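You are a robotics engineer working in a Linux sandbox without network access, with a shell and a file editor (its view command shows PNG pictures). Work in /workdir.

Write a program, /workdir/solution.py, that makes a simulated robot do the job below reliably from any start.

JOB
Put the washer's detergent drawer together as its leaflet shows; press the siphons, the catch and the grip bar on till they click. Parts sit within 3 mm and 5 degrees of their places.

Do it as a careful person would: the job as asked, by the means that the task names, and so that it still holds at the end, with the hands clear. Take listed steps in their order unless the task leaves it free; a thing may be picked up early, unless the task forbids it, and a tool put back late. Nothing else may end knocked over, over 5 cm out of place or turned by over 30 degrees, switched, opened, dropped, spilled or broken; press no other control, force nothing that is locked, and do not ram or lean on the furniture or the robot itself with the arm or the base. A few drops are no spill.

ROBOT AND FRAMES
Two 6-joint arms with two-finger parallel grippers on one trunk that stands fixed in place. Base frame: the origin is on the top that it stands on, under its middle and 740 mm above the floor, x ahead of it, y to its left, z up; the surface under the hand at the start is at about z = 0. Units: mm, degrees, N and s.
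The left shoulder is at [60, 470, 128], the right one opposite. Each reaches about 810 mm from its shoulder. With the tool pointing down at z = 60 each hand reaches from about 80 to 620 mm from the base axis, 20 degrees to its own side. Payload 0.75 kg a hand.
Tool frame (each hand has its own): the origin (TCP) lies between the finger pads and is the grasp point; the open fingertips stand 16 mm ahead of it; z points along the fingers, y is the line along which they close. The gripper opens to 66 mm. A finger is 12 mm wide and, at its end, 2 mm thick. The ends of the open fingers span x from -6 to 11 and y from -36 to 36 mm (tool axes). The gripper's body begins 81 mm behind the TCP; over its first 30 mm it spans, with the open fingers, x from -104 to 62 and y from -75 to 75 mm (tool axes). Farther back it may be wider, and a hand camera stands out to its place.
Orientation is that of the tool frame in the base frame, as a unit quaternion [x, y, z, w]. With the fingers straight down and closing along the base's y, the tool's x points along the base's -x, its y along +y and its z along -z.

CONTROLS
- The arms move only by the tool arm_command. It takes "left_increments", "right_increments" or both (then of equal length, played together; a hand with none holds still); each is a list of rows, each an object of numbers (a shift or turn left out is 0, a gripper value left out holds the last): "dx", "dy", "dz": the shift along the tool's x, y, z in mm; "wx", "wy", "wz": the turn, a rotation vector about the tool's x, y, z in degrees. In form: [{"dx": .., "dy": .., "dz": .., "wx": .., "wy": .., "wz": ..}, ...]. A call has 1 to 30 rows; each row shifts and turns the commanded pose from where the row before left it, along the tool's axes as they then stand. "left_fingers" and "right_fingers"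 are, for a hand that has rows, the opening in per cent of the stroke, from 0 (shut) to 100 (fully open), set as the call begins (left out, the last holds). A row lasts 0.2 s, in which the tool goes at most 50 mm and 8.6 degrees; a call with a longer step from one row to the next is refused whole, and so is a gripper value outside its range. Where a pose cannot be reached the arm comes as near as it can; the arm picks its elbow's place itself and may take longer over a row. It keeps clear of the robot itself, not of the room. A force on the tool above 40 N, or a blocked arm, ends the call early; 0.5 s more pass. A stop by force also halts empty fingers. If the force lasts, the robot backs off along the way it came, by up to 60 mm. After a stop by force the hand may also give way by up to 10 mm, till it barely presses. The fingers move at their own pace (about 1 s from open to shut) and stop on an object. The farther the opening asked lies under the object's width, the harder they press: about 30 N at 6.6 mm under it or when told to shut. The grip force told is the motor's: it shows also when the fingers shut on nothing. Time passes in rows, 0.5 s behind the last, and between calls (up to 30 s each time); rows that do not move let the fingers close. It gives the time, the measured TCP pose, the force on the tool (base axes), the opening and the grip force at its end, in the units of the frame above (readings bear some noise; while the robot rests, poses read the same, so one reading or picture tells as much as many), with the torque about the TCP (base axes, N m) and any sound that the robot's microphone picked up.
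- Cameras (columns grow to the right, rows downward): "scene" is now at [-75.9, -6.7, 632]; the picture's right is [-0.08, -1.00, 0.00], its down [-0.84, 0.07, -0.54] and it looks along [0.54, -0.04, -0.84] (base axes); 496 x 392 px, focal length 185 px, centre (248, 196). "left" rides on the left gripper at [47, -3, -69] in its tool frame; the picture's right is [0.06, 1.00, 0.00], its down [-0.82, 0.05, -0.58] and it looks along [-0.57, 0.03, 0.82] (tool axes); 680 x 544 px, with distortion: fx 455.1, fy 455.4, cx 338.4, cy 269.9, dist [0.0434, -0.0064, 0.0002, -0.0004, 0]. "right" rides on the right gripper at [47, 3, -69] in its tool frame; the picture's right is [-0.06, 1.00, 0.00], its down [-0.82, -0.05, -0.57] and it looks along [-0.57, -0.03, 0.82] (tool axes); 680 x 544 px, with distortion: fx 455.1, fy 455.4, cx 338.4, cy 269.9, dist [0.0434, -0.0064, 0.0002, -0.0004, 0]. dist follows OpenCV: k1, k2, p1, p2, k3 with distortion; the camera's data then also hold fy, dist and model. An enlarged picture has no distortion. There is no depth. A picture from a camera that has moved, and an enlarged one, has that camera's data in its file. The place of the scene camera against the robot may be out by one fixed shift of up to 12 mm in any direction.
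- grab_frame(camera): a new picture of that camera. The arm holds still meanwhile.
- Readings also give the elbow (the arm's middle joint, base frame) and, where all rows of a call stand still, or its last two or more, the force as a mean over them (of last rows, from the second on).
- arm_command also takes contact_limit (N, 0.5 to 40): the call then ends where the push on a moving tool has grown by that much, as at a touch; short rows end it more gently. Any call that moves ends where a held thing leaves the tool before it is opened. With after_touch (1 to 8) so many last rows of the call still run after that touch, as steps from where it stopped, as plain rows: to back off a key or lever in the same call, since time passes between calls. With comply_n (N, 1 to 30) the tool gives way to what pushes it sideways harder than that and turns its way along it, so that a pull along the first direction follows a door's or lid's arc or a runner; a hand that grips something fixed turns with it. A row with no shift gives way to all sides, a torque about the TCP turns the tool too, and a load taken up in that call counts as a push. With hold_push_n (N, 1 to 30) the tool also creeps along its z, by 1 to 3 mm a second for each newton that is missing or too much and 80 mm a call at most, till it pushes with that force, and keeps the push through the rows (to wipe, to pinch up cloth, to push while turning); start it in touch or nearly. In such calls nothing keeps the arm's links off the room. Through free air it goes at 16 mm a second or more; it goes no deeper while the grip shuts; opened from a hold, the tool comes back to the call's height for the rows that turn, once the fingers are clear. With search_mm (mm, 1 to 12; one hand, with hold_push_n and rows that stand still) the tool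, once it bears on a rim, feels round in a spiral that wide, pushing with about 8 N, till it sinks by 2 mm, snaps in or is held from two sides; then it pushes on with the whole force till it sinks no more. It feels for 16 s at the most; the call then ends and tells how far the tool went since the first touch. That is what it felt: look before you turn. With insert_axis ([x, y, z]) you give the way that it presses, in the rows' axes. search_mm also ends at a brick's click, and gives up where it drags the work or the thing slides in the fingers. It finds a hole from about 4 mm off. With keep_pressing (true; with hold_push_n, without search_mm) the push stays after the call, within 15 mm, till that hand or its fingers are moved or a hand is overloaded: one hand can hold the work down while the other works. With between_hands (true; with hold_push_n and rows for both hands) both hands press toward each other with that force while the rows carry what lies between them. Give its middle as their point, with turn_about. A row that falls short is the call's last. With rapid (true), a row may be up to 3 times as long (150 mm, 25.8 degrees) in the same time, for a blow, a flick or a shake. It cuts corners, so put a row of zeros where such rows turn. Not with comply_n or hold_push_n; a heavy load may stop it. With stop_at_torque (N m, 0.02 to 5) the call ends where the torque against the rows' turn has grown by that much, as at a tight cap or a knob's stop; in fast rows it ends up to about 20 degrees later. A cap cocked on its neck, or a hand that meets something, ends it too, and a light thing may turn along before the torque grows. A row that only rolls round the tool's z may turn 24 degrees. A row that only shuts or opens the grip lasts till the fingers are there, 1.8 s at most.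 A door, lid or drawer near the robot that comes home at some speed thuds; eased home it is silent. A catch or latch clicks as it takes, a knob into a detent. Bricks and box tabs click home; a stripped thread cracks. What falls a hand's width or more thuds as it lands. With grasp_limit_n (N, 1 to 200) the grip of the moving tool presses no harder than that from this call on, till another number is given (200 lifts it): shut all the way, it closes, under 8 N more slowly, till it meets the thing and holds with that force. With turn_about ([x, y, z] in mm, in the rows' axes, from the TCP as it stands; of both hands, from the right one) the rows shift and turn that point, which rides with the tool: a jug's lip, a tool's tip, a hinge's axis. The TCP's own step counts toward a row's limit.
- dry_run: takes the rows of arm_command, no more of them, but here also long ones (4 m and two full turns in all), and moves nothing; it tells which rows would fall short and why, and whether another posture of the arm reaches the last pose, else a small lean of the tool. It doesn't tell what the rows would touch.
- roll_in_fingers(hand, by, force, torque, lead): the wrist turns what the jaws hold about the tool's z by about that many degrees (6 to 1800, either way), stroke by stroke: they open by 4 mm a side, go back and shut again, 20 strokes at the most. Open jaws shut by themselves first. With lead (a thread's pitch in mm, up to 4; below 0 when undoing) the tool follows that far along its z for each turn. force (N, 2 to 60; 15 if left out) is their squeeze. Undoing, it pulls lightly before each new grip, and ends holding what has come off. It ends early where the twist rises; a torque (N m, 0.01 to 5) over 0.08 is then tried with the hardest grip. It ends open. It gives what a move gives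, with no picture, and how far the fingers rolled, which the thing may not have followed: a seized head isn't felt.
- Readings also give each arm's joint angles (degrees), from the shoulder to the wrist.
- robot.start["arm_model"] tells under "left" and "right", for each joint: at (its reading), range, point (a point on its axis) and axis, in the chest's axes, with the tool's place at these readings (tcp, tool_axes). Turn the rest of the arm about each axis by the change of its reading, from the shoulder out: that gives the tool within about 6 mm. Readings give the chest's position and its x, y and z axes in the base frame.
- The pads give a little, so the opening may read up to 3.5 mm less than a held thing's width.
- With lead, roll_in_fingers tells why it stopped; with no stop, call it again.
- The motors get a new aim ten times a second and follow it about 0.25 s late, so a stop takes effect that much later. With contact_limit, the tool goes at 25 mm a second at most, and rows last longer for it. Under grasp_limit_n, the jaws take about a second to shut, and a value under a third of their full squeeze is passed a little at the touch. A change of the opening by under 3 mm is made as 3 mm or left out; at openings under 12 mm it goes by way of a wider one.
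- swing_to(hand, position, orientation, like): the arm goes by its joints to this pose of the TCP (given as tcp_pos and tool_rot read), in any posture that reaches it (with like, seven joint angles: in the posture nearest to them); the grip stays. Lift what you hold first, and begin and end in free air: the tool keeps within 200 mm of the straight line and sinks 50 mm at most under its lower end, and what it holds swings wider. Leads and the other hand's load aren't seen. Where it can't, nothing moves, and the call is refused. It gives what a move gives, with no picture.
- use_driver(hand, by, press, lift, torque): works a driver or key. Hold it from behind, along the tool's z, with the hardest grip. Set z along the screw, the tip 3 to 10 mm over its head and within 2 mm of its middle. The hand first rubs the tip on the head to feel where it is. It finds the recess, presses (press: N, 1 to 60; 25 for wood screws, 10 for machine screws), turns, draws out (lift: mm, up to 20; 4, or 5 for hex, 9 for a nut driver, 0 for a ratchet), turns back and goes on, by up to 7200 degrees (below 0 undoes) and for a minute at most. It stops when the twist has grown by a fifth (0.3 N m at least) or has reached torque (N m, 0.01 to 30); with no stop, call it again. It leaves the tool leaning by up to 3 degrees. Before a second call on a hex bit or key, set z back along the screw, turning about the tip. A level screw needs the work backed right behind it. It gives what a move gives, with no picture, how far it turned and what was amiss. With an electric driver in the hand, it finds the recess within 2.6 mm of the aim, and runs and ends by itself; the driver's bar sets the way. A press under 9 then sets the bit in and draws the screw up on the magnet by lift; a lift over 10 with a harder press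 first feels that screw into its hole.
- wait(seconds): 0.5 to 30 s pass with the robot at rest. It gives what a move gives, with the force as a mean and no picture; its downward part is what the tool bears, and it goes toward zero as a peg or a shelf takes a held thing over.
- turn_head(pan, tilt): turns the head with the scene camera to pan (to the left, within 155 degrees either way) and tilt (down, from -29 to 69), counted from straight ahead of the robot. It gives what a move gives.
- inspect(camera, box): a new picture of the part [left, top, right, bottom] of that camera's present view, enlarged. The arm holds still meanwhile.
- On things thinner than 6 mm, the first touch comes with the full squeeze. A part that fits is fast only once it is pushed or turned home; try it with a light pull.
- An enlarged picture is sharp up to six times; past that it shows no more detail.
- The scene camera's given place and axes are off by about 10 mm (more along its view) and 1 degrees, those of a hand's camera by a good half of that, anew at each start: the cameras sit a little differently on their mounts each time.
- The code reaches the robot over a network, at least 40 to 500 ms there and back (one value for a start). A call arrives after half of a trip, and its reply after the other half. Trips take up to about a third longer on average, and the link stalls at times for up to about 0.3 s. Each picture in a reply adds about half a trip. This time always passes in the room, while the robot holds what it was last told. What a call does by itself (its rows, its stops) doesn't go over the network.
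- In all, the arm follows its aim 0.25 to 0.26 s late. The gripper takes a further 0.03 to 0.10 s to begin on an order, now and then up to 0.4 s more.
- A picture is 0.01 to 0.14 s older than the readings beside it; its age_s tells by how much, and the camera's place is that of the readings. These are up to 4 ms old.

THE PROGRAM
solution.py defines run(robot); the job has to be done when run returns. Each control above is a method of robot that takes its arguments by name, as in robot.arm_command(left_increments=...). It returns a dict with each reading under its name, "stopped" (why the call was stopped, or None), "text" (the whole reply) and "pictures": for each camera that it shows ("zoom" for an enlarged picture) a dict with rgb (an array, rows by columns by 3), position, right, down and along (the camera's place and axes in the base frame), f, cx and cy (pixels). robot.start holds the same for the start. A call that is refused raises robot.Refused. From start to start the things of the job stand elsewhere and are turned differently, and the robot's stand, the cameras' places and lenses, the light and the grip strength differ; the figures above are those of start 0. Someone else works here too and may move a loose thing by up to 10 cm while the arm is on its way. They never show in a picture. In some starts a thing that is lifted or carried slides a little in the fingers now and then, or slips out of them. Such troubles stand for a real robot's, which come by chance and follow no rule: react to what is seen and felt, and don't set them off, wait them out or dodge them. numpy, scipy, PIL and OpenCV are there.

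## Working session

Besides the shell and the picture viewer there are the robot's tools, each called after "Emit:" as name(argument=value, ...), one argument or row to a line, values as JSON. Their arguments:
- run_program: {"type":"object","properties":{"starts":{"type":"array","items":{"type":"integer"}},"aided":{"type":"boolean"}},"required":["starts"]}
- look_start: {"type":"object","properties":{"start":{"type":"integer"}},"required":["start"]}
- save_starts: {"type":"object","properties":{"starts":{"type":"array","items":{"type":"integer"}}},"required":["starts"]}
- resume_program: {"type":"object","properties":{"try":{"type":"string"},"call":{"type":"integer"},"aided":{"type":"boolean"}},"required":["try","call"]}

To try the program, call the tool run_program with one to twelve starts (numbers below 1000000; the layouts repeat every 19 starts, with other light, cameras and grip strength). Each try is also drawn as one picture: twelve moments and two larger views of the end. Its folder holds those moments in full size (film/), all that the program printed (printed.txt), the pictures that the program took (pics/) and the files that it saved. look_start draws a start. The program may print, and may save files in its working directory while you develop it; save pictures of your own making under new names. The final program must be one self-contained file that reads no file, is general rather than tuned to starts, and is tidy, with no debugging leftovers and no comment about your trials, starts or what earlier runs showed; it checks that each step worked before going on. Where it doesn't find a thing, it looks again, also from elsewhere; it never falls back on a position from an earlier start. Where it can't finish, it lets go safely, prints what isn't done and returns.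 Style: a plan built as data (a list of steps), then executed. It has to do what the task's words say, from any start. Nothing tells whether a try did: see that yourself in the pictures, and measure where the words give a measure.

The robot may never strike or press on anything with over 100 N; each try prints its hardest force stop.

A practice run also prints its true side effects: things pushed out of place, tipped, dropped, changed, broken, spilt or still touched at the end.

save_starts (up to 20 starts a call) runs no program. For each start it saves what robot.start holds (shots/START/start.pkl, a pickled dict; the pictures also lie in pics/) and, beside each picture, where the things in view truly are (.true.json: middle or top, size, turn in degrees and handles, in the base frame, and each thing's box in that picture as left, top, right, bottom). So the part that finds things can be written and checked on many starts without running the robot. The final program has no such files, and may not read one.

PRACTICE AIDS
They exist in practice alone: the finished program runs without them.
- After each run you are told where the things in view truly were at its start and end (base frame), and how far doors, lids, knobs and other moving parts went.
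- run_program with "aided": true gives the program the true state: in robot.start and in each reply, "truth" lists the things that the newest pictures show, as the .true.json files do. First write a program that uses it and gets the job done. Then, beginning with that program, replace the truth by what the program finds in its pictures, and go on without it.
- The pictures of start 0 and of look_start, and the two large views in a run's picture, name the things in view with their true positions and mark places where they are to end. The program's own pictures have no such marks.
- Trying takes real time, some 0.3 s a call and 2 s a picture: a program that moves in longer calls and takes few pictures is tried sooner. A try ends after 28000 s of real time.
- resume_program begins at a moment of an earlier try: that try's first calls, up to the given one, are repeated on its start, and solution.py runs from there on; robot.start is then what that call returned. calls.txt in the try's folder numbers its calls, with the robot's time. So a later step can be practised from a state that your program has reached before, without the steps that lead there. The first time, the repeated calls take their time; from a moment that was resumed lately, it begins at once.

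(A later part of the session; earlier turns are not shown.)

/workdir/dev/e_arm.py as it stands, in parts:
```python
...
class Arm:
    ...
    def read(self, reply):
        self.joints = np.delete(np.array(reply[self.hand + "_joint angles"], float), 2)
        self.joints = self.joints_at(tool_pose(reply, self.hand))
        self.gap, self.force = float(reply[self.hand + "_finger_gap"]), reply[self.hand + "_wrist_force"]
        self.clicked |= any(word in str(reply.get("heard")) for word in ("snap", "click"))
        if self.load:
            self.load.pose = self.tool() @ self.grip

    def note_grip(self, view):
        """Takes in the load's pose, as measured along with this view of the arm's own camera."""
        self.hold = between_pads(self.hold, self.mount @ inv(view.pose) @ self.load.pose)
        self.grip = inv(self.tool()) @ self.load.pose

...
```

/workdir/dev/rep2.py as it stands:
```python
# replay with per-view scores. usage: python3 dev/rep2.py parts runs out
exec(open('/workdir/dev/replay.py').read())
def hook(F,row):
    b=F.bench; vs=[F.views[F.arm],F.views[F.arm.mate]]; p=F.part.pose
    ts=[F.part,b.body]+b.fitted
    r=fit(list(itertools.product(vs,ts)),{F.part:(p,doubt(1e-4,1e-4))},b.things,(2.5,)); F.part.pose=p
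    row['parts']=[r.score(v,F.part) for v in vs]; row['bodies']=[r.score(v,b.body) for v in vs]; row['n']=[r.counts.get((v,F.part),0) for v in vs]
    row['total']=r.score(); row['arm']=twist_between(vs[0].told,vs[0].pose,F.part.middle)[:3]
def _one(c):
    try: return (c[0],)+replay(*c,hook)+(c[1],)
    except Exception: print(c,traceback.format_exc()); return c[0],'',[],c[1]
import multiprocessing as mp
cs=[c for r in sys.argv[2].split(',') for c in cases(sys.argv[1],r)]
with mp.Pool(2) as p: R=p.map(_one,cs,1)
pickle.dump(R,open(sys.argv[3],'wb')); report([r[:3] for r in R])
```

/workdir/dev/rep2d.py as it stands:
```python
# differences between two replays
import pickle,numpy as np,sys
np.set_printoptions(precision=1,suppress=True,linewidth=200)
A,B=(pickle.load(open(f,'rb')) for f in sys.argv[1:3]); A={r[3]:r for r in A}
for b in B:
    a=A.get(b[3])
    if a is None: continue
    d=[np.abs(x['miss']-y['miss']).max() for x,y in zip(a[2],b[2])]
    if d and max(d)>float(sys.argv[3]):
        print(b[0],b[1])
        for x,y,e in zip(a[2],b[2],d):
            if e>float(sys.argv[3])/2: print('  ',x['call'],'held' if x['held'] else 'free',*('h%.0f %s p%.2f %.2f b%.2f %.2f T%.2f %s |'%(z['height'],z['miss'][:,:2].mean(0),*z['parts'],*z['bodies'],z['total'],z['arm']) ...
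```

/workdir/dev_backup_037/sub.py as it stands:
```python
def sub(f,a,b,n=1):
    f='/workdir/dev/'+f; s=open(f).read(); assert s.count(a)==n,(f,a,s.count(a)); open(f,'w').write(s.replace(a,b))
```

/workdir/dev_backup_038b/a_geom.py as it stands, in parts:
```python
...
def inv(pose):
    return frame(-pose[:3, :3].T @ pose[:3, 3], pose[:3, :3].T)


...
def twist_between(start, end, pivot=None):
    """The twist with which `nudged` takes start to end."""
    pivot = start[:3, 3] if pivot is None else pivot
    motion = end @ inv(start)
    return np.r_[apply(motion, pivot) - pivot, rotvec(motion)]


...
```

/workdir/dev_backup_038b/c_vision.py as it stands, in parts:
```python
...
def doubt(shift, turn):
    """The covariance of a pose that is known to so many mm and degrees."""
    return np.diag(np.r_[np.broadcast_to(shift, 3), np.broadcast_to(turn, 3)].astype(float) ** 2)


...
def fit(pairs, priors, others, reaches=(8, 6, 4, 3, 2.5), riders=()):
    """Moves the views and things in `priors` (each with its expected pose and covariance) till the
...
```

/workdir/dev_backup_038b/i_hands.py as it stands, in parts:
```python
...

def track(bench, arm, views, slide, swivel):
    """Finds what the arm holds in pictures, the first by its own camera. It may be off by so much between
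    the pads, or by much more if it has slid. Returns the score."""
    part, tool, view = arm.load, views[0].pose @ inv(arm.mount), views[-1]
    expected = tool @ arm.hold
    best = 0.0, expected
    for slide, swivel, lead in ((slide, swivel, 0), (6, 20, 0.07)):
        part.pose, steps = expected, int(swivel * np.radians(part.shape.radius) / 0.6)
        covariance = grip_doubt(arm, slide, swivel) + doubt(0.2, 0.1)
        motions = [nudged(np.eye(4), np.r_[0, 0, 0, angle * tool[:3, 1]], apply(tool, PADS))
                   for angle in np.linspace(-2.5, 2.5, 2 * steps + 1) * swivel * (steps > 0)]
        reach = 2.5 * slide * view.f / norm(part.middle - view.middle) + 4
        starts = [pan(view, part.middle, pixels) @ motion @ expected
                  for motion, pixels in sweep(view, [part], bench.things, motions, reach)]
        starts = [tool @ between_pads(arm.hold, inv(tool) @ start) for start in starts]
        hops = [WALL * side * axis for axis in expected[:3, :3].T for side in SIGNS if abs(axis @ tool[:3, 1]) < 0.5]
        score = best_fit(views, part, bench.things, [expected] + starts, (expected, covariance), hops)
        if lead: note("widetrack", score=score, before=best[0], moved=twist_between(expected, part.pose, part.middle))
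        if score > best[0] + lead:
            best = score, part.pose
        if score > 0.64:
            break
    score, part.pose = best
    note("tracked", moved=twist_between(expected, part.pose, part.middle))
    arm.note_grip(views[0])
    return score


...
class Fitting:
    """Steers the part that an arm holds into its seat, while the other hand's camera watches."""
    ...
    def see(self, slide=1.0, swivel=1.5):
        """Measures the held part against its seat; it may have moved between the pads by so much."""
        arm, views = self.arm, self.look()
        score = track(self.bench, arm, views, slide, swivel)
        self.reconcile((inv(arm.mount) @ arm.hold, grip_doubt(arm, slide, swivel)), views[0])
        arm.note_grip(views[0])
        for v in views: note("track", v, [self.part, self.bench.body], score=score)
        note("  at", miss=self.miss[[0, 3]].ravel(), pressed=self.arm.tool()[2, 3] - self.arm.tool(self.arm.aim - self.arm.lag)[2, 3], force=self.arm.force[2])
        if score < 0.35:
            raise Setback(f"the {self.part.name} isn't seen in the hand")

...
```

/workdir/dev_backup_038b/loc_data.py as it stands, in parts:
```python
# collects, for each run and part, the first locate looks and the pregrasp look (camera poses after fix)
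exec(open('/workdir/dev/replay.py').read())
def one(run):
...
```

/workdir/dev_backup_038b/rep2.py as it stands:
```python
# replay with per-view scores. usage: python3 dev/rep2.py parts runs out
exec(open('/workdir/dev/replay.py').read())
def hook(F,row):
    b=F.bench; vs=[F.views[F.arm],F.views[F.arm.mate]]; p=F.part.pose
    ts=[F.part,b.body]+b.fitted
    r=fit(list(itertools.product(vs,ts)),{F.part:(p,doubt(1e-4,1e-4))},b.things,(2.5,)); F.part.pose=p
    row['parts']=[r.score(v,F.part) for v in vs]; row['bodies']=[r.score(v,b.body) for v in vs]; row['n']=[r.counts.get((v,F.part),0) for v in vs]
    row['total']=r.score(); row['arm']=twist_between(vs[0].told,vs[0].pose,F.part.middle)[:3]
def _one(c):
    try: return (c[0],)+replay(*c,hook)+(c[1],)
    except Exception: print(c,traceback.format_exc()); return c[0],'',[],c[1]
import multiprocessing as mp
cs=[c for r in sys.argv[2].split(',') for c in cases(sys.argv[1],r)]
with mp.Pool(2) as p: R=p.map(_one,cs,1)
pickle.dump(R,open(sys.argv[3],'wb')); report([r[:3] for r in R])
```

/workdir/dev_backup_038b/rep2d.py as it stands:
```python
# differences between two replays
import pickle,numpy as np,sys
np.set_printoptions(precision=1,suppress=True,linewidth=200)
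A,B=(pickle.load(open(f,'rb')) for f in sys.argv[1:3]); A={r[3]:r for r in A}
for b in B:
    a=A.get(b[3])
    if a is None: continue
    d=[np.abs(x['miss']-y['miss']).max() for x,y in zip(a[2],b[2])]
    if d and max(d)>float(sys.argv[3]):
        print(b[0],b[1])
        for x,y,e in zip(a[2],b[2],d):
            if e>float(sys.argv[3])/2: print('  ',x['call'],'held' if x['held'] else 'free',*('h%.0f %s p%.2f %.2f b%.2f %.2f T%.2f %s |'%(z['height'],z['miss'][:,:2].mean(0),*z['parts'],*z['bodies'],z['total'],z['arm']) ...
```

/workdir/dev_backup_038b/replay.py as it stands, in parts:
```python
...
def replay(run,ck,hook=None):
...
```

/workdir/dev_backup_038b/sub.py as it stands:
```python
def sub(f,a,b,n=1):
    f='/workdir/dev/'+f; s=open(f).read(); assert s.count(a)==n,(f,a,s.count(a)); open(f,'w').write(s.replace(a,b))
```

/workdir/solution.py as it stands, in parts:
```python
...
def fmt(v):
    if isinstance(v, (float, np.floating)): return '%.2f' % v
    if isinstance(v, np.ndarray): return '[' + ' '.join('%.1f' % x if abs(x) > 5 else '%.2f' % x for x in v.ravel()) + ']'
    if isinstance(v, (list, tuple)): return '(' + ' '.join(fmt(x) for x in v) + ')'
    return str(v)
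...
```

View /workdir/runs/039_start98/film.png

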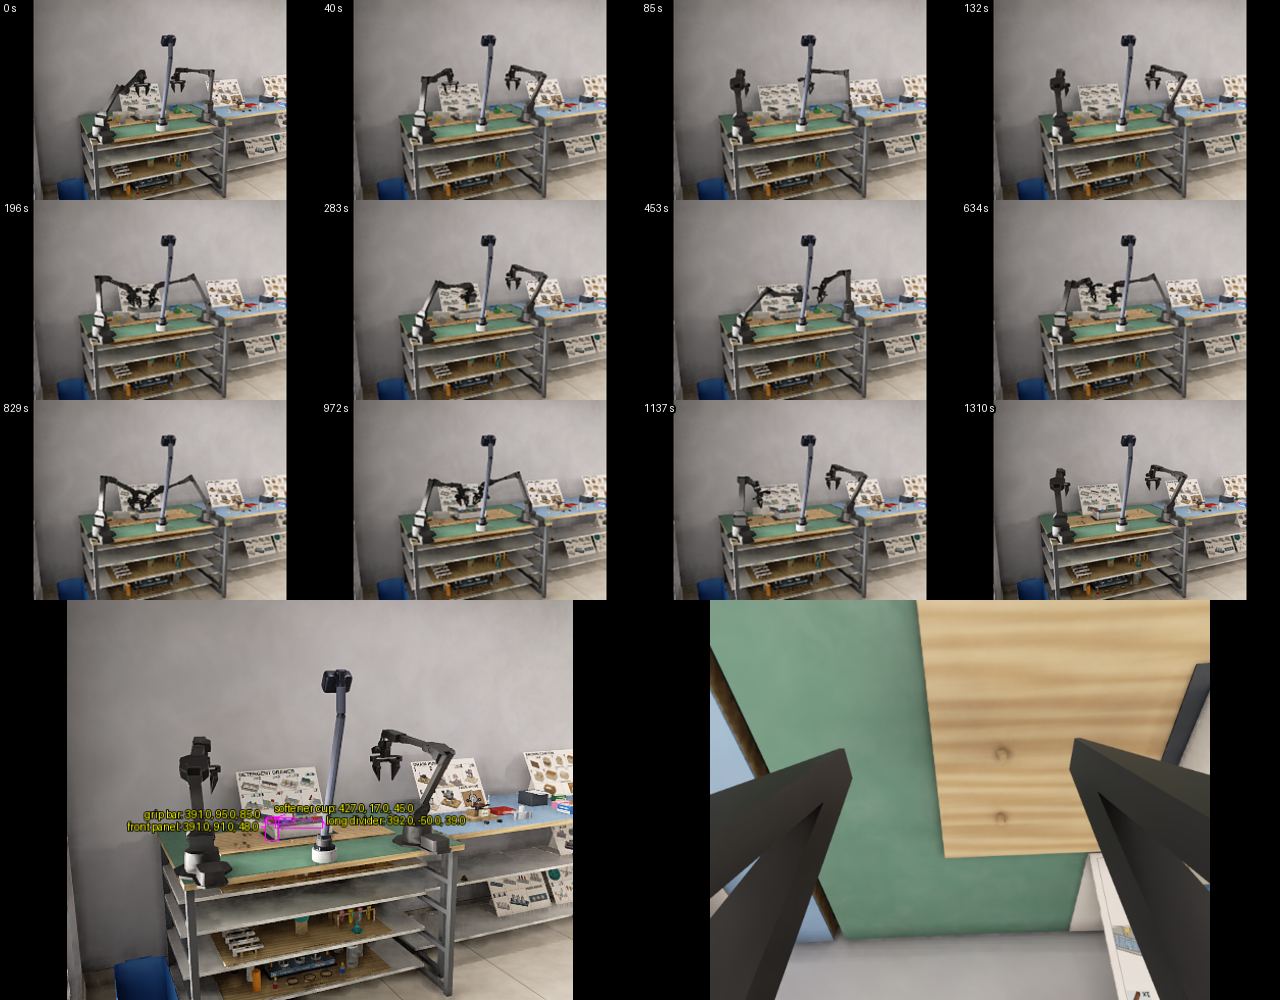

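```bash
cd /workdir && grep -n "" runs/039_start96/dev.txt | sed -n '/STEP front panel/,/STEP grip bar/p' | grep -E "sight|track|fix" | cut -c1-200 | head -30; ls runs/039_start96/ | grep -E "v1(8[89]|9[0-9])"; cat dev/mont.py
```

```text
380:[440 1056s] v182_fix score=0.85 off=[0.64 -0.13 0.23 -0.02 -0.05 -0.02]
382:[442 1065s] v184_fix score=0.92 off=[0.24 -0.40 -0.24 0.07 -0.10 0.03]
385:[446 1079s] v186_fix score=0.90 off=[-0.25 -0.47 0.25 0.06 -0.02 0.06]
389:[458 1111s] sight score=(0.62 0.83)
390:[458 1111s] widetrack score=0.53 before=0.54 moved=[7.7 0.21 -8.2 -0.23 1.68 1.46]
391:[458 1111s] tracked moved=[7.6 0.15 -8.2 -0.22 1.65 1.44]
392:[458 1111s] v188_track score=0.54
393:[458 1111s] v189_track score=0.54
396:[462 1129s] tracked moved=[7.9 0.47 5.4 0.05 1.40 0.05]
397:[471 1151s] v190_fix score=0.86 off=[0.61 0.06 -0.19 -0.02 -0.01 -0.04]
399:[473 1160s] v192_fix score=0.92 off=[-0.05 -0.34 -0.11 0.08 -0.11 0.02]
402:[476 1169s] v194_fix score=0.90 off=[-0.68 -0.71 0.36 0.04 -0.13 0.04]
406:[488 1201s] sight score=(0.57 0.89)
407:[488 1201s] widetrack score=0.58 before=0.59 moved=[-6.6 -0.53 -1.04 0.02 0.05 0.37]
408:[488 1201s] tracked moved=[-6.5 -0.52 -1.01 0.00 0.04 0.39]
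409:[488 1201s] v196_track score=0.59
410:[488 1201s] v197_track score=0.59
412:[492 1208s] sight score=(0.62 0.88)
413:[492 1208s] tracked moved=[5.6 -0.27 2.00 -0.31 0.13 0.00]
414:[492 1208s] v198_track score=0.76
415:[492 1208s] v199_track score=0.76
417:[495 1215s] sight score=(0.67 0.88)
418:[495 1215s] tracked moved=[-0.01 -0.19 0.09 -0.45 0.20 0.11]
419:[495 1215s] v200_track score=0.83
420:[495 1215s] v201_track score=0.83
422:[498 1223s] sight score=(0.66 0.88)
423:[498 1223s] tracked moved=[-0.00 -0.30 0.21 -0.76 0.23 0.15]
424:[498 1223s] v202_track score=0.81
425:[498 1223s] v203_track score=0.81
427:[501 1230s] sight score=(0.60 0.88)
v188_track.jpg
v189_track.jpg
v190_fix.jpg
v191_locate.jpg
v192_fix.jpg
v193_locate.jpg
v194_fix.jpg
v195_pregrasp.jpg
v196_track.jpg
v197_track.jpg
v198_track.jpg
v199_track.jpg
import sys,glob
from PIL import Image, ImageDraw
# usage: mont.py out cols rot scale files...
out=sys.argv[1]; cols=int(sys.argv[2]); rot=int(sys.argv[3]); sc=float(sys.argv[4]); fs=sys.argv[5:]
ims=[Image.open(f).convert('RGB').rotate(rot) for f in fs]
ims=[i.resize((int(i.width*sc),int(i.height*sc)),Image.LANCZOS) for i in ims]
w=max(i.width for i in ims); h=max(i.height for i in ims)
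M=Image.new('RGB',(w*cols,h*((len(ims)+cols-1)//cols)))
for k,i in enumerate(ims):
    ImageDraw.Draw(i).text((3,3),fs[k].split('/')[-1],fill=(255,255,0))
    M.paste(i,((k%cols)*w,(k//cols)*h))
M.save(out)
```

```bash
cd /workdir/runs/039_start96 && python3 ../../dev/mont.py /tmp/m.png 2 0 0.95 v188_track.jpg v189_track.jpg v196_track.jpg v197_track.jpg v198_track.jpg v199_track.jpg
```

```text
(no output)
```

View /tmp/m.png

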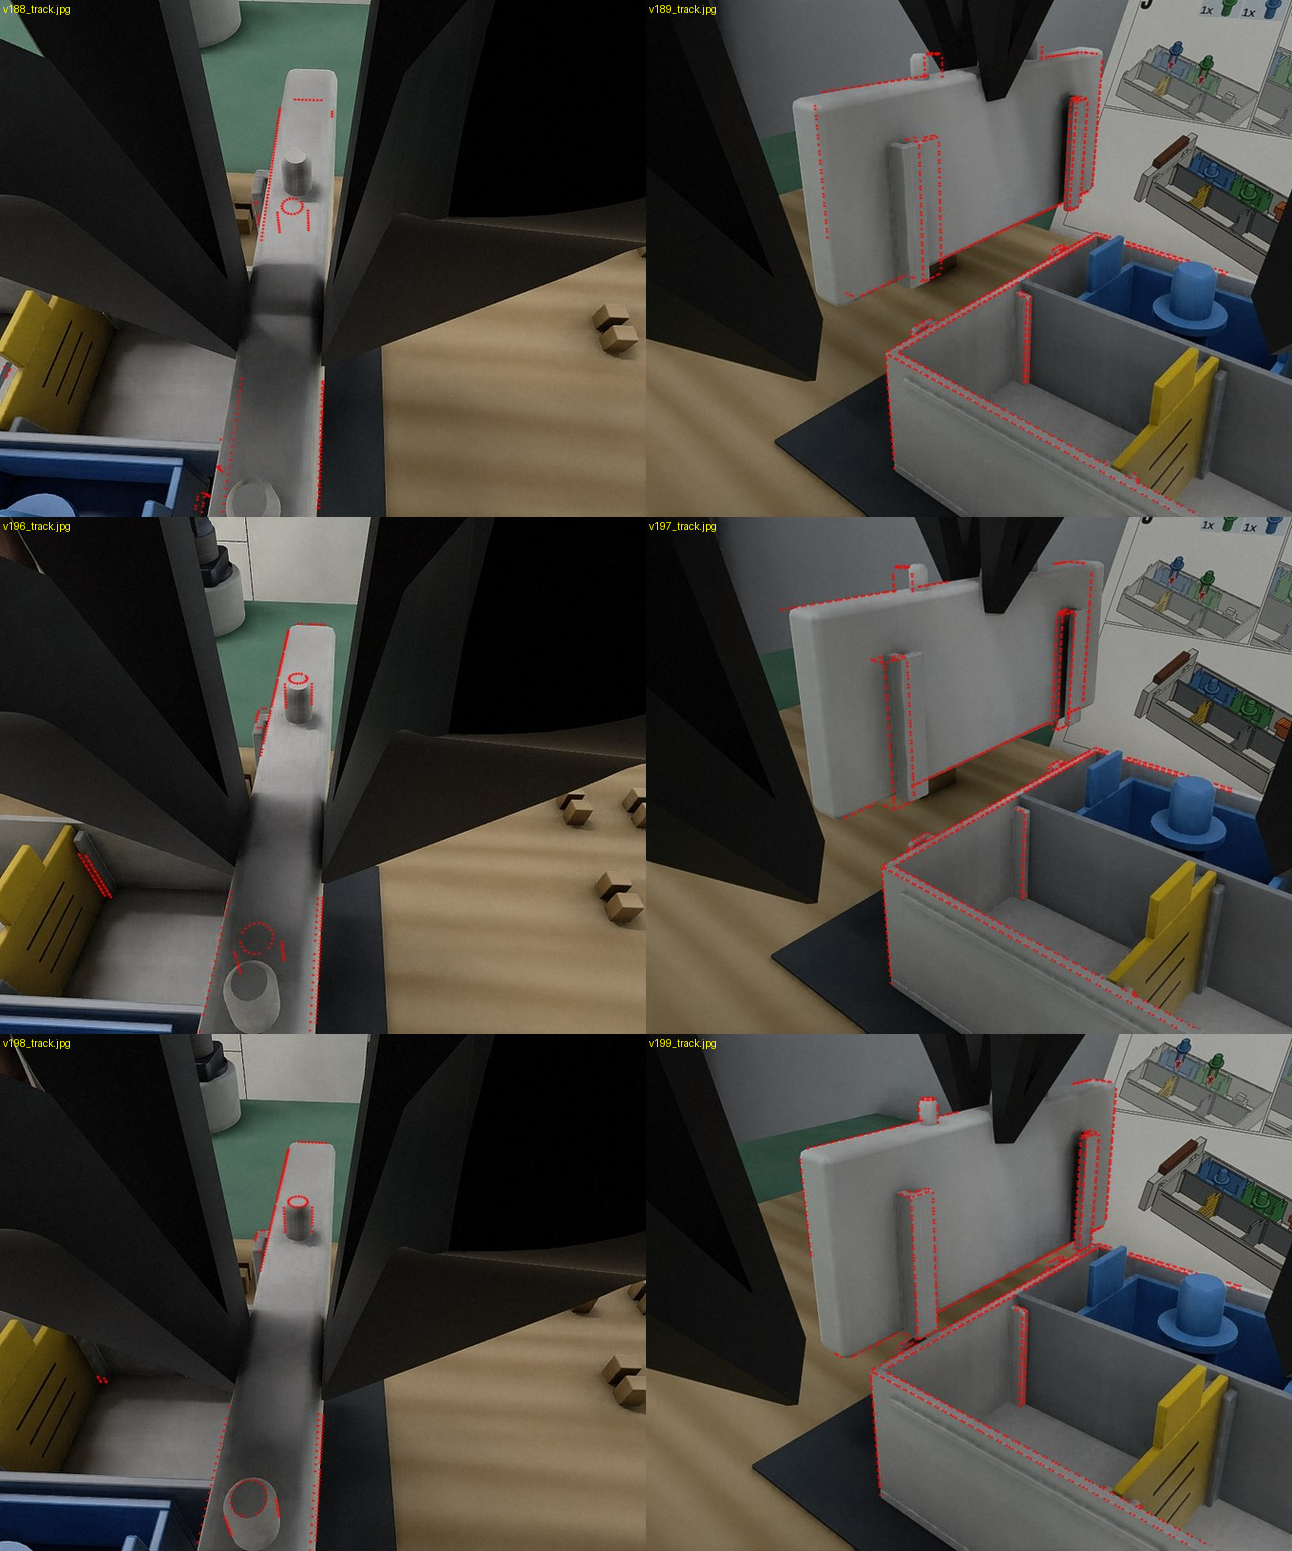

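```bash
cd /workdir && cat dev/replay.py; ls runs/039_start96/*.pkl
```

```text
# offline replay of the looks of an insertion. usage: exec; rows=replay(run, ckfile)
exec(open('/workdir/dev/ck.py').read())
import re
def note(*a,**k): pass
_L={}
def runlog(run):
    if run not in _L:
        _L.clear()
        n=[int(l.split()[0]) for l in open(f'/workdir/runs/{run}/calls.txt') if 'inspect' in l]
        fs=sorted(glob.glob(f'/workdir/runs/{run}/pics/*_zoom.png'),key=lambda f:int(f.split('/')[-1].split('_')[0]))
        _L[run]=pickle.load(open(f'/workdir/runs/{run}/log.pkl','rb')),dict(zip(n,fs))
    return _L[run]
def replay(run,ck,hook=None):
    b=restore(ck); c0=DEV['calls']; L,pics=runlog(run)
    arm=[a for a in b.arms if a.load][0]; step=[s for s in PLAN if s.part==arm.load.name][0]
    F=Fitting(b,step,b.errand); F.post_watcher=lambda:None
    L=[e for e in L if e[0]>c0]; rows=[]; first=True; i=0
    while i<len(L):
        e=L[i]
        if e[1]=='inspect':
            if not (i+1<len(L) and L[i+1][1]=='inspect'): break
            q={x[2]['camera']:loadpic(pics[x[0]]) for x in L[i:i+2]}
            b.photograph=lambda a,points=None:(q[a.hand],a.joints_at(camera_pose(q[a.hand])@inv(a.told_mount)))
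            ok=True
            try:
                if arm.load is None:
                    F.part.clicked=step.clicks; F.check()
                elif first: F.measure()
                else: F.see()
            except Setback: ok=False
            first=False
            rows.append(dict(call=e[0],held=arm.load is not None,ok=ok,miss=F.miss,height=F.height,off=misfit(b,step),engaged=F.height<step.lips[-1]-3,score=DEV.get('score')))
            if hook: hook(F,rows[-1])
            if arm.load is None: break
            i+=2; continue
        if e[2].get(arm.hand+'_fingers',0)>0: arm.load=None
        if 'left_tcp_pos' in e[3]:
            for a in b.arms: a.read(e[3])
        i+=1
    return step.part,rows
def cases(pat='*',runs='035_*'):
    return [(f.split('/')[-2],f) for f in sorted(glob.glob(f'/workdir/runs/{runs}/ck_held_{pat}_*.pkl')) if not re.search('start(46|52)',f)]
def _one(c):
    try: return (c[0],)+replay(*c)
    except Exception: print(c,traceback.format_exc()); return c[0],'',[]
def evaluate(cs,out=None):
    import multiprocessing as mp
    with mp.Pool(2) as p: R=p.map(_one,cs,1)
    if out: pickle.dump(R,open(out,'wb'))
    report(R); return R
def report(R):
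    for s in PLAN:
        rs=[r for _,n,rows in R if n==s.part for r in rows]
        if not rs: continue
        h=np.array([r['off'] for r in rs if r['held'] and r['engaged']] or [np.zeros(6)]); c=np.array([r['off'] for r in rs if not r['held']])
        lat=np.array([np.r_[r['miss'][:,:2].mean(0)] for r in rs if r['held'] and r['engaged']] or [np.zeros(2)])
        print('%-16s'%s.part,'held n=%d'%len(h),'mean',lat.mean(0),'rms',np.sqrt((lat**2).mean(0)),'max',abs(lat).max(0),'| check mean',c.mean(0),'rms',np.sqrt((c**2).mean(0)),'bad',sum(not r['ok'] for r in rs))
runs/039_start96/ck_bleach_cup.pkl
runs/039_start96/ck_bleach_siphon.pkl
runs/039_start96/ck_front_panel.pkl
runs/039_start96/ck_grip_bar.pkl
runs/039_start96/ck_held_bleach_cup_239.pkl
runs/039_start96/ck_held_bleach_siphon_356.pkl
runs/039_start96/ck_held_front_panel_451.pkl
runs/039_start96/ck_held_front_panel_481.pkl
runs/039_start96/ck_held_grip_bar_540.pkl
runs/039_start96/ck_held_liquid_flap_100.pkl
runs/039_start96/ck_held_long_divider_55.pkl
runs/039_start96/ck_held_release_catch_406.pkl
runs/039_start96/ck_held_short_divider_147.pkl
runs/039_start96/ck_held_softener_cup_193.pkl
runs/039_start96/ck_held_softener_siphon_289.pkl
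runs/039_start96/ck_liquid_flap.pkl
runs/039_start96/ck_long_divider.pkl
runs/039_start96/ck_release_catch.pkl
runs/039_start96/ck_short_divider.pkl
runs/039_start96/ck_softener_cup.pkl
runs/039_start96/ck_softener_siphon.pkl
runs/039_start96/ck_survey.pkl
runs/039_start96/log.pkl
```

```bash
cd /workdir && cat > /tmp/r96.py <<'EOF'
exec(open('/workdir/dev/replay.py').read())
def note(*a,**k): print('   ',a[0],' '.join('%s=%s' % (x, fmt(y)) for x, y in k.items()))
_sight=Fitting.sight
def sight(s,arm):
    v=_sight(s,arm); e=s.priors[arm][0]
    r=fit([(v,t) for t in [s.bench.body]+s.bench.fitted],{v:(v.pose,doubt(1e-4,1e-4))},s.bench.things,(3,))
    print('  sight',arm.hand,'%.2f'%v.score,'off at part',twist_between(e,v.pose,s.part.middle),{t.name:(r.counts[v,t],round(r.support[v,t],2)) for _,t in r.counts}); return v
Fitting.sight=sight
for a in sys.argv[1:]:
    run,ck=a.split('/')[-2:]; print(a)
    replay(run,'/workdir/runs/%s/%s'%(run,ck))
EOF
python3 /tmp/r96.py runs/039_start96/ck_held_front_panel_451.pkl runs/039_start96/ck_held_front_panel_481.pkl 2>&1 | cut -c1-260 | head -50
```

```text
runs/039_start96/ck_held_front_panel_451.pkl
  sight left 0.62 off at part [ 1.3   5.22  5.09 -0.29 -0.39 -0.02] {'long divider': (53, 0.65), 'liquid flap': (19, 0.47), 'softener cup': (63, 0.62), 'softener siphon': (19, 0.86)}
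  sight right 0.83 off at part [ 0.23  0.34 -0.98 -0.21 -0.2   0.08] {'drawer body': (224, 0.85), 'long divider': (82, 0.71), 'liquid flap': (70, 0.95), 'softener cup': (56, 0.91), 'softener siphon': (67, 0.81)}
    sight score=(0.62 0.83)
    widetrack score=0.53 before=0.54 moved=[7.7 0.21 -8.2 -0.23 1.68 1.46]
    tracked moved=[7.6 0.15 -8.2 -0.21 1.65 1.44]
    track score=0.54
    track score=0.54
      at miss=[-7.9 -1.91 -69.0 -7.3 -5.4 -65.0] pressed=20.08 force=0.50
runs/039_start96/ck_held_front_panel_481.pkl
  sight left 0.57 off at part [ 1.    0.85  1.62 -0.07  0.28  0.24] {'drawer body': (21, 0.03), 'long divider': (54, 0.69), 'liquid flap': (20, 0.98), 'softener cup': (17, 0.64)}
  sight right 0.89 off at part [ 0.28 -2.24 -0.87 -0.08  0.04 -0.21] {'drawer body': (245, 0.88), 'long divider': (81, 0.89), 'liquid flap': (73, 0.95), 'softener cup': (59, 0.92), 'softener siphon': (66, 0.88)}
    sight score=(0.57 0.89)
    widetrack score=0.59 before=0.58 moved=[-6.5 -0.53 -1.02 -0.00 0.04 0.39]
    tracked moved=[-6.4 -0.50 -1.01 -0.05 0.06 0.44]
    track score=0.58
    track score=0.58
      at miss=[5.8 -0.22 -69.2 6.1 -2.22 -68.5] pressed=20.03 force=1.40
  sight left 0.62 off at part [-0.33 -2.37 -0.3   0.14 -0.04  0.11] {'long divider': (52, 0.62), 'softener cup': (36, 0.71), 'softener siphon': (4, 0.84)}
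  sight right 0.88 off at part [ 0.01 -0.06  0.29  0.01 -0.01 -0.02] {'drawer body': (231, 0.86), 'long divider': (87, 0.9), 'liquid flap': (79, 0.95), 'softener cup': (60, 0.94), 'softener siphon': (69, 0.86)}
    sight score=(0.62 0.88)
    tracked moved=[5.4 -0.28 1.88 -0.31 0.11 0.00]
    track score=0.75
    track score=0.75
      at miss=[-6.5 0.71 -53.3 -6.7 2.82 -53.5] pressed=4.07 force=2.20
  sight left 0.65 off at part [ 0.03 -0.28 -0.19  0.01 -0.01 -0.05] {'long divider': (48, 0.67), 'softener cup': (39, 0.76), 'softener siphon': (7, 0.9)}
  sight right 0.88 off at part [-0.03  0.31 -0.1  -0.01  0.01  0.01] {'drawer body': (237, 0.87), 'long divider': (87, 0.9), 'liquid flap': (79, 0.96), 'softener cup': (61, 0.96), 'softener siphon': (69, 0.85)}
    sight score=(0.65 0.88)
    tracked moved=[-0.01 -0.19 0.11 -0.45 0.19 0.11]
    track score=0.83
    track score=0.83
      at miss=[-6.2 2.18 -51.8 -6.2 2.16 -51.7] pressed=2.38 force=9.50
  sight left 0.66 off at part [ 0.07 -0.11  0.03 -0.   -0.01  0.09] {'long divider': (47, 0.68), 'softener cup': (34, 0.72)}
  sight right 0.88 off at part [ 0.1  -0.03  0.08  0.01  0.   -0.  ] {'drawer body': (236, 0.87), 'long divider': (85, 0.92), 'liquid flap': (79, 0.95), 'softener cup': (58, 0.95), 'softener siphon': (65, 0.84)}
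    sight score=(0.66 0.88)
    tracked moved=[-0.00 -0.30 0.21 -0.77 0.23 0.14]
    track score=0.81
    track score=0.81
      at miss=[-4.73 1.39 -51.7 -4.69 1.14 -51.5] pressed=2.34 force=13.30
  sight left 0.60 off at part [ 0.07 -0.4   0.11 -0.    0.    0.05] {'drawer body': (5, 0.04), 'long divider': (53, 0.7), 'softener cup': (25, 0.68)}
  sight right 0.87 off at part [-0.14 -0.13 -0.11 -0.01  0.01 -0.02] {'drawer body': (255, 0.86), 'long divider': (89, 0.91), 'liquid flap': (81, 0.96), 'softener cup': (62, 0.95), 'softener siphon': (68, 0.86)}
    sight score=(0.60 0.87)
    tracked moved=[-0.84 -0.36 -0.36 -0.75 0.21 0.26]
    track score=0.82
    track score=0.82
      at miss=[0.55 0.12 -45.9 0.60 -0.21 -44.2] pressed=-3.93 force=0.30
  sight left 0.60 off at part [-0.94 -1.16 -1.49  0.2  -0.1  -0.29] {'drawer body': (51, 0.46), 'long divider': (40, 0.69), 'softener cup': (36, 0.87)}
  sight right 0.89 off at part [-0.9   0.13  0.08  0.   -0.01  0.14] {'drawer body': (303, 0.86), 'long divider': (91, 0.93), 'liquid flap': (97, 0.95), 'softener cup': (75, 0.94), 'softener siphon': (64, 0.88)}
    sight score=(0.60 0.89)
    tracked moved=[0.36 -0.05 1.56 -0.92 -0.03 0.27]
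```

```bash
cd /workdir && (timeout 560 python3 dev/rep2.py '*' '039_start9[3-8]' /tmp/F0a.pkl 2>&1 | tail -12)
```

```text
long divider     held n=16 mean [-0.29  0.  ] rms [0.57 0.65] max [1.07 1.53] | check mean [ 0.65 -0.09 -0.08  0.02 -0.5   0.01] rms [0.66 0.36 0.09 0.07 0.51 0.1 ] bad 0
liquid flap      held n=15 mean [-0.32  0.08] rms [0.58 0.38] max [0.9  0.85] | check mean [ 0.67 -0.06 -0.27 -0.39  0.19 -0.05] rms [0.76 0.34 0.66 0.55 0.33 0.17] bad 0
short divider    held n=13 mean [-0.34 -0.14] rms [0.66 0.52] max [1.29 0.9 ] | check mean [ 1.07 -0.09  0.01  0.05  0.02 -0.15] rms [1.14 0.21 0.2  0.19 0.13 0.4 ] bad 0
softener cup     held n=15 mean [-0.33 -0.1 ] rms [0.76 0.69] max [1.37 1.09] | check mean [ 0.72  0.5  -0.01  0.09  0.08 -0.03] rms [0.86 0.61 0.05 0.09 0.11 0.15] bad 0
bleach cup       held n=16 mean [-0.51 -0.42] rms [0.87 0.63] max [1.36 1.22] | check mean [ 0.55  0.33 -0.08  0.02  0.1  -0.06] rms [0.85 0.67 0.09 0.11 0.13 0.09] bad 0
softener siphon  held n=5 mean [-0.06  0.14] rms [0.27 0.32] max [0.4  0.38] | check mean [ 0.15  0.02 -0.08  0.08 -0.46  0.  ] rms [0.16 0.03 0.08 0.1  0.51 0.  ] bad 0
bleach siphon    held n=5 mean [0.2  0.25] rms [0.28 0.35] max [0.42 0.48] | check mean [ 0.03 -0.   -0.04 -0.04 -0.06  0.  ] rms [0.06 0.02 0.05 0.15 0.17 0.  ] bad 0
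release catch    held n=6 mean [0.47 0.11] rms [0.66 0.44] max [1.49 0.82] | check mean [ 0.01  0.11  0.67 -0.09 -0.47  0.02] rms [0.07 0.16 0.67 0.31 0.57 0.29] bad 0
front panel      held n=17 mean [ 0.24 -0.05] rms [0.5  0.24] max [0.76 0.44] | check mean [-0.19 -0.04  0.18  0.02  0.09  0.09] rms [0.53 0.25 0.19 0.05 0.1  0.1 ] bad 1
grip bar         held n=5 mean [ 0.04 -0.21] rms [0.19 0.31] max [0.3  0.57] | check mean [-0.1  -0.12  0.01 -0.88  0.36  0.15] rms [0.13 0.15 0.1  0.88 0.38 0.21] bad 0
```

```bash
cd /workdir && (timeout 560 python3 dev/rep2.py '*' '039_start99,039_start10?' /tmp/F0b.pkl 2>&1 | tail -12)
```

```text
long divider     held n=13 mean [-0.    0.12] rms [0.3  0.44] max [0.62 0.82] | check mean [ 0.13 -0.09 -0.08  0.   -0.49  0.06] rms [0.29 0.41 0.1  0.05 0.51 0.07] bad 0
liquid flap      held n=16 mean [-0.22  0.19] rms [0.63 0.57] max [1.39 1.54] | check mean [ 0.4  -0.3   0.03 -0.2   0.05 -0.14] rms [0.67 0.42 0.12 0.23 0.09 0.18] bad 0
short divider    held n=15 mean [-0.46 -0.07] rms [0.83 0.42] max [1.64 0.82] | check mean [ 0.88 -0.12 -0.07  0.01  0.01 -0.05] rms [0.93 0.35 0.13 0.06 0.07 0.26] bad 0
softener cup     held n=14 mean [-0.03 -0.23] rms [0.62 0.64] max [1.09 1.2 ] | check mean [ 0.37  0.26 -0.04  0.09  0.13  0.05] rms [0.74 0.5  0.05 0.09 0.16 0.21] bad 0
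bleach cup       held n=12 mean [-0.43 -0.26] rms [0.67 0.61] max [1.27 1.13] | check mean [ 0.27  0.34 -0.1   0.08  0.1   0.06] rms [0.67 0.56 0.13 0.11 0.14 0.27] bad 0
softener siphon  held n=6 mean [0.1  0.08] rms [0.24 0.26] max [0.44 0.41] | check mean [ 0.1   0.01 -0.09  0.06 -0.19 -0.  ] rms [0.13 0.03 0.11 0.15 0.36 0.  ] bad 0
bleach siphon    held n=6 mean [ 0.   -0.04] rms [0.37 0.38] max [0.66 0.53] | check mean [ 0.07 -0.02 -0.03 -0.13 -0.2   0.  ] rms [0.1  0.03 0.04 0.2  0.23 0.  ] bad 0
release catch    held n=6 mean [-0.11  0.25] rms [0.67 0.32] max [1.06 0.63] | check mean [-0.01  0.07  0.68 -0.17 -0.33  0.53] rms [0.03 0.1  0.68 0.37 0.39 0.59] bad 0
front panel      held n=16 mean [0.25 0.1 ] rms [0.41 0.25] max [0.72 0.48] | check mean [-0.28  0.04  0.11  0.03  0.07  0.09] rms [0.35 0.4  0.13 0.1  0.09 0.14] bad 0
grip bar         held n=5 mean [ 0.01 -0.02] rms [0.19 0.34] max [0.28 0.65] | check mean [-0.09 -0.06 -0.03 -0.97  0.31  0.23] rms [0.1  0.12 0.04 0.98 0.32 0.34] bad 0
```

```bash
cd /workdir && python3 - <<'EOF'
exec(open('dev/sub.py').read())
sub('i_hands.py','''def track(bench, arm, views, slide, swivel):
    """Finds what the arm holds in pictures, the first by its own camera. It may be off by so much between
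    the pads, or by much more if it has slid. Returns the score."""
    part, tool, view = arm.load, views[0].pose @ inv(arm.mount), views[-1]
    expected = tool @ arm.hold
    best = 0.0, expected
    for slide, swivel, lead in ((slide, swivel, 0), (6, 20, 0.07)):
        part.pose, steps = expected, int(swivel * np.radians(part.shape.radius) / 0.6)
''','''def track(bench, arm, views, slide, swivel, cameras=()):
    """Finds what the arm holds in pictures, the first by its own camera. It may be off by so much between
    the pads. If that fits poorly, other poses of that camera are tried, and a wide slide. Returns the score."""
    part, own, view = arm.load, views[0], views[-1]
    best = 0.0, part.pose, own.pose
    trials = [(own.pose, slide, swivel, 0), *((pose, slide, swivel, 0.04) for pose in cameras), (own.pose, 6, 20, 0.07)]
    for own.pose, slide, swivel, lead in trials:
        tool, steps = own.pose @ inv(arm.mount), int(swivel * np.radians(part.shape.radius) / 0.6)
        part.pose = expected = tool @ arm.hold
''')
sub('i_hands.py','''            best = score, part.pose
        if score > 0.64:
            break
    score, part.pose = best
    note("tracked", moved=twist_between(expected, part.pose, part.middle))
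    arm.note_grip(views[0])
''','''            best = score, part.pose, own.pose
        if score > 0.64:
            break
    score, part.pose, own.pose = best
    note("tracked", moved=twist_between(own.pose @ inv(arm.mount) @ arm.hold, part.pose, part.middle))
    arm.note_grip(own)
''')
sub('i_hands.py','''        score = track(self.bench, arm, views, slide, swivel)
''','''        as_watcher_tells = views[1].pose @ inv(self.priors[arm.mate][0]) @ self.priors[arm][0]
        score = track(self.bench, arm, views, slide, swivel, [as_watcher_tells])
''')
EOF
python3 /tmp/r96.py runs/039_start96/ck_held_front_panel_451.pkl runs/039_start96/ck_held_front_panel_481.pkl 2>&1 | cut -c1-200 | grep -v "sight score" | head -24
```

```text
runs/039_start96/ck_held_front_panel_451.pkl
  sight left 0.62 off at part [ 1.3   5.22  5.09 -0.29 -0.39 -0.02] {'long divider': (53, 0.65), 'liquid flap': (19, 0.47), 'softener cup': (63, 0.62), 'softener siphon': (19, 0.86)}
  sight right 0.83 off at part [ 0.23  0.34 -0.98 -0.21 -0.2   0.08] {'drawer body': (224, 0.85), 'long divider': (82, 0.71), 'liquid flap': (70, 0.95), 'softener cup': (56, 0.91), 'softener siphon': 
    widetrack score=0.80 before=0.54 moved=[-0.65 0.04 0.53 0.06 -0.07 0.01]
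    tracked moved=[-0.65 0.04 0.53 0.06 -0.07 0.01]
    track score=0.80
    track score=0.80
      at miss=[-0.16 -0.93 -68.9 -0.24 -0.36 -69.0] pressed=20.08 force=0.50
runs/039_start96/ck_held_front_panel_481.pkl
  sight left 0.57 off at part [ 1.    0.85  1.62 -0.07  0.28  0.24] {'drawer body': (21, 0.03), 'long divider': (54, 0.69), 'liquid flap': (20, 0.98), 'softener cup': (17, 0.64)}
  sight right 0.89 off at part [ 0.28 -2.24 -0.87 -0.08  0.04 -0.21] {'drawer body': (245, 0.88), 'long divider': (81, 0.89), 'liquid flap': (73, 0.95), 'softener cup': (59, 0.92), 'softener siphon': 
    widetrack score=0.74 before=0.58 moved=[-0.96 0.08 2.12 -0.51 0.10 0.35]
    tracked moved=[-0.96 0.08 2.12 -0.51 0.10 0.35]
    track score=0.74
    track score=0.74
      at miss=[0.16 0.33 -69.8 0.10 0.81 -69.2] pressed=20.03 force=1.40
  sight left 0.64 off at part [-0.3  -0.29 -0.63  0.1  -0.02  0.06] {'long divider': (47, 0.69), 'softener cup': (37, 0.73), 'softener siphon': (4, 0.86)}
  sight right 0.87 off at part [ 0.04  0.01  0.29  0.03 -0.01 -0.01] {'drawer body': (244, 0.84), 'long divider': (86, 0.9), 'liquid flap': (77, 0.96), 'softener cup': (60, 0.95), 'softener siphon': (
    tracked moved=[0.16 -0.01 1.01 -0.45 -0.01 0.13]
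    track score=0.76
    track score=0.76
      at miss=[-6.4 0.62 -53.3 -6.7 2.75 -53.5] pressed=4.07 force=2.20
  sight left 0.66 off at part [-0.   -0.24 -0.14  0.01 -0.01 -0.02] {'long divider': (48, 0.67), 'softener cup': (39, 0.76), 'softener siphon': (7, 0.89)}
  sight right 0.88 off at part [ 0.    0.35 -0.13 -0.01 -0.    0.01] {'drawer body': (237, 0.86), 'long divider': (88, 0.9), 'liquid flap': (78, 0.95), 'softener cup': (61, 0.96), 'softener siphon': (
```

```bash
cd /workdir && (timeout 570 python3 dev/rep2.py '*' '039_start9[3-8]' /tmp/F1a.pkl 2>&1 | grep -v "bad 0"); python3 dev/rep2d.py /tmp/F0a.pkl /tmp/F1a.pkl 1.0 | cut -c1-220
```

```text
039_start96 front panel
   457 held h69 [-7.6 -3.7] p0.49 0.52 b0.12 0.84 T0.73 [0.8 1.4 3. ] | h69 [-0.2 -0.6] p0.83 0.81 b0.00 0.84 T0.85 [ 0.4  0.4 -0.3] |
039_start96 front panel
   487 held h69 [ 6.1 -1.2] p0.68 0.52 b0.02 0.87 T0.77 [0.2 0.4 0.9] | h70 [0.1 0.6] p0.81 0.82 b0.06 0.85 T0.85 [ 0.2  0.4 -0.3] |
```

```bash
cd /workdir && (timeout 570 python3 dev/rep2.py '*' '039_start99,039_start10?' /tmp/F1b.pkl 2>&1 | grep -v "bad 0"); python3 dev/rep2d.py /tmp/F0b.pkl /tmp/F1b.pkl 1.0 | cut -c1-220
```

```text
(no output)
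```

```bash
cd /workdir && (timeout 570 python3 dev/rep2.py '*' '036_start5?,036_start6[0-2]' /tmp/D2.pkl 2>&1 | grep -v "bad 0"); python3 dev/rep2d.py /tmp/D1.pkl /tmp/D2.pkl 1.0 | cut -c1-220
```

```text
(no output)
```

```bash
cd /workdir && for d in runs/03[1-9]_*; do grep -H "left the tool" $d/dev.txt 2>/dev/null | cut -c1-110; done; ls runs | cut -c1-3 | uniq -c | tail -12
```

```text
runs/036_start67/dev.txt:[56 145s] STOPPED stopped in row 9 (left hand): the held thing left the tool; the com
runs/037_start71/dev.txt:[454 1144s] STOPPED stopped in row 9 (left hand): the held thing left the tool; the c
runs/039_start100/dev.txt:[502 1126s] STOPPED stopped in row 7 (left hand): the held thing left the tool; the 
      4 028
      1 029
      1 030
      1 031
      1 032
      1 033
      6 034
     12 035
     12 036
     12 037
     12 038
     12 039
```

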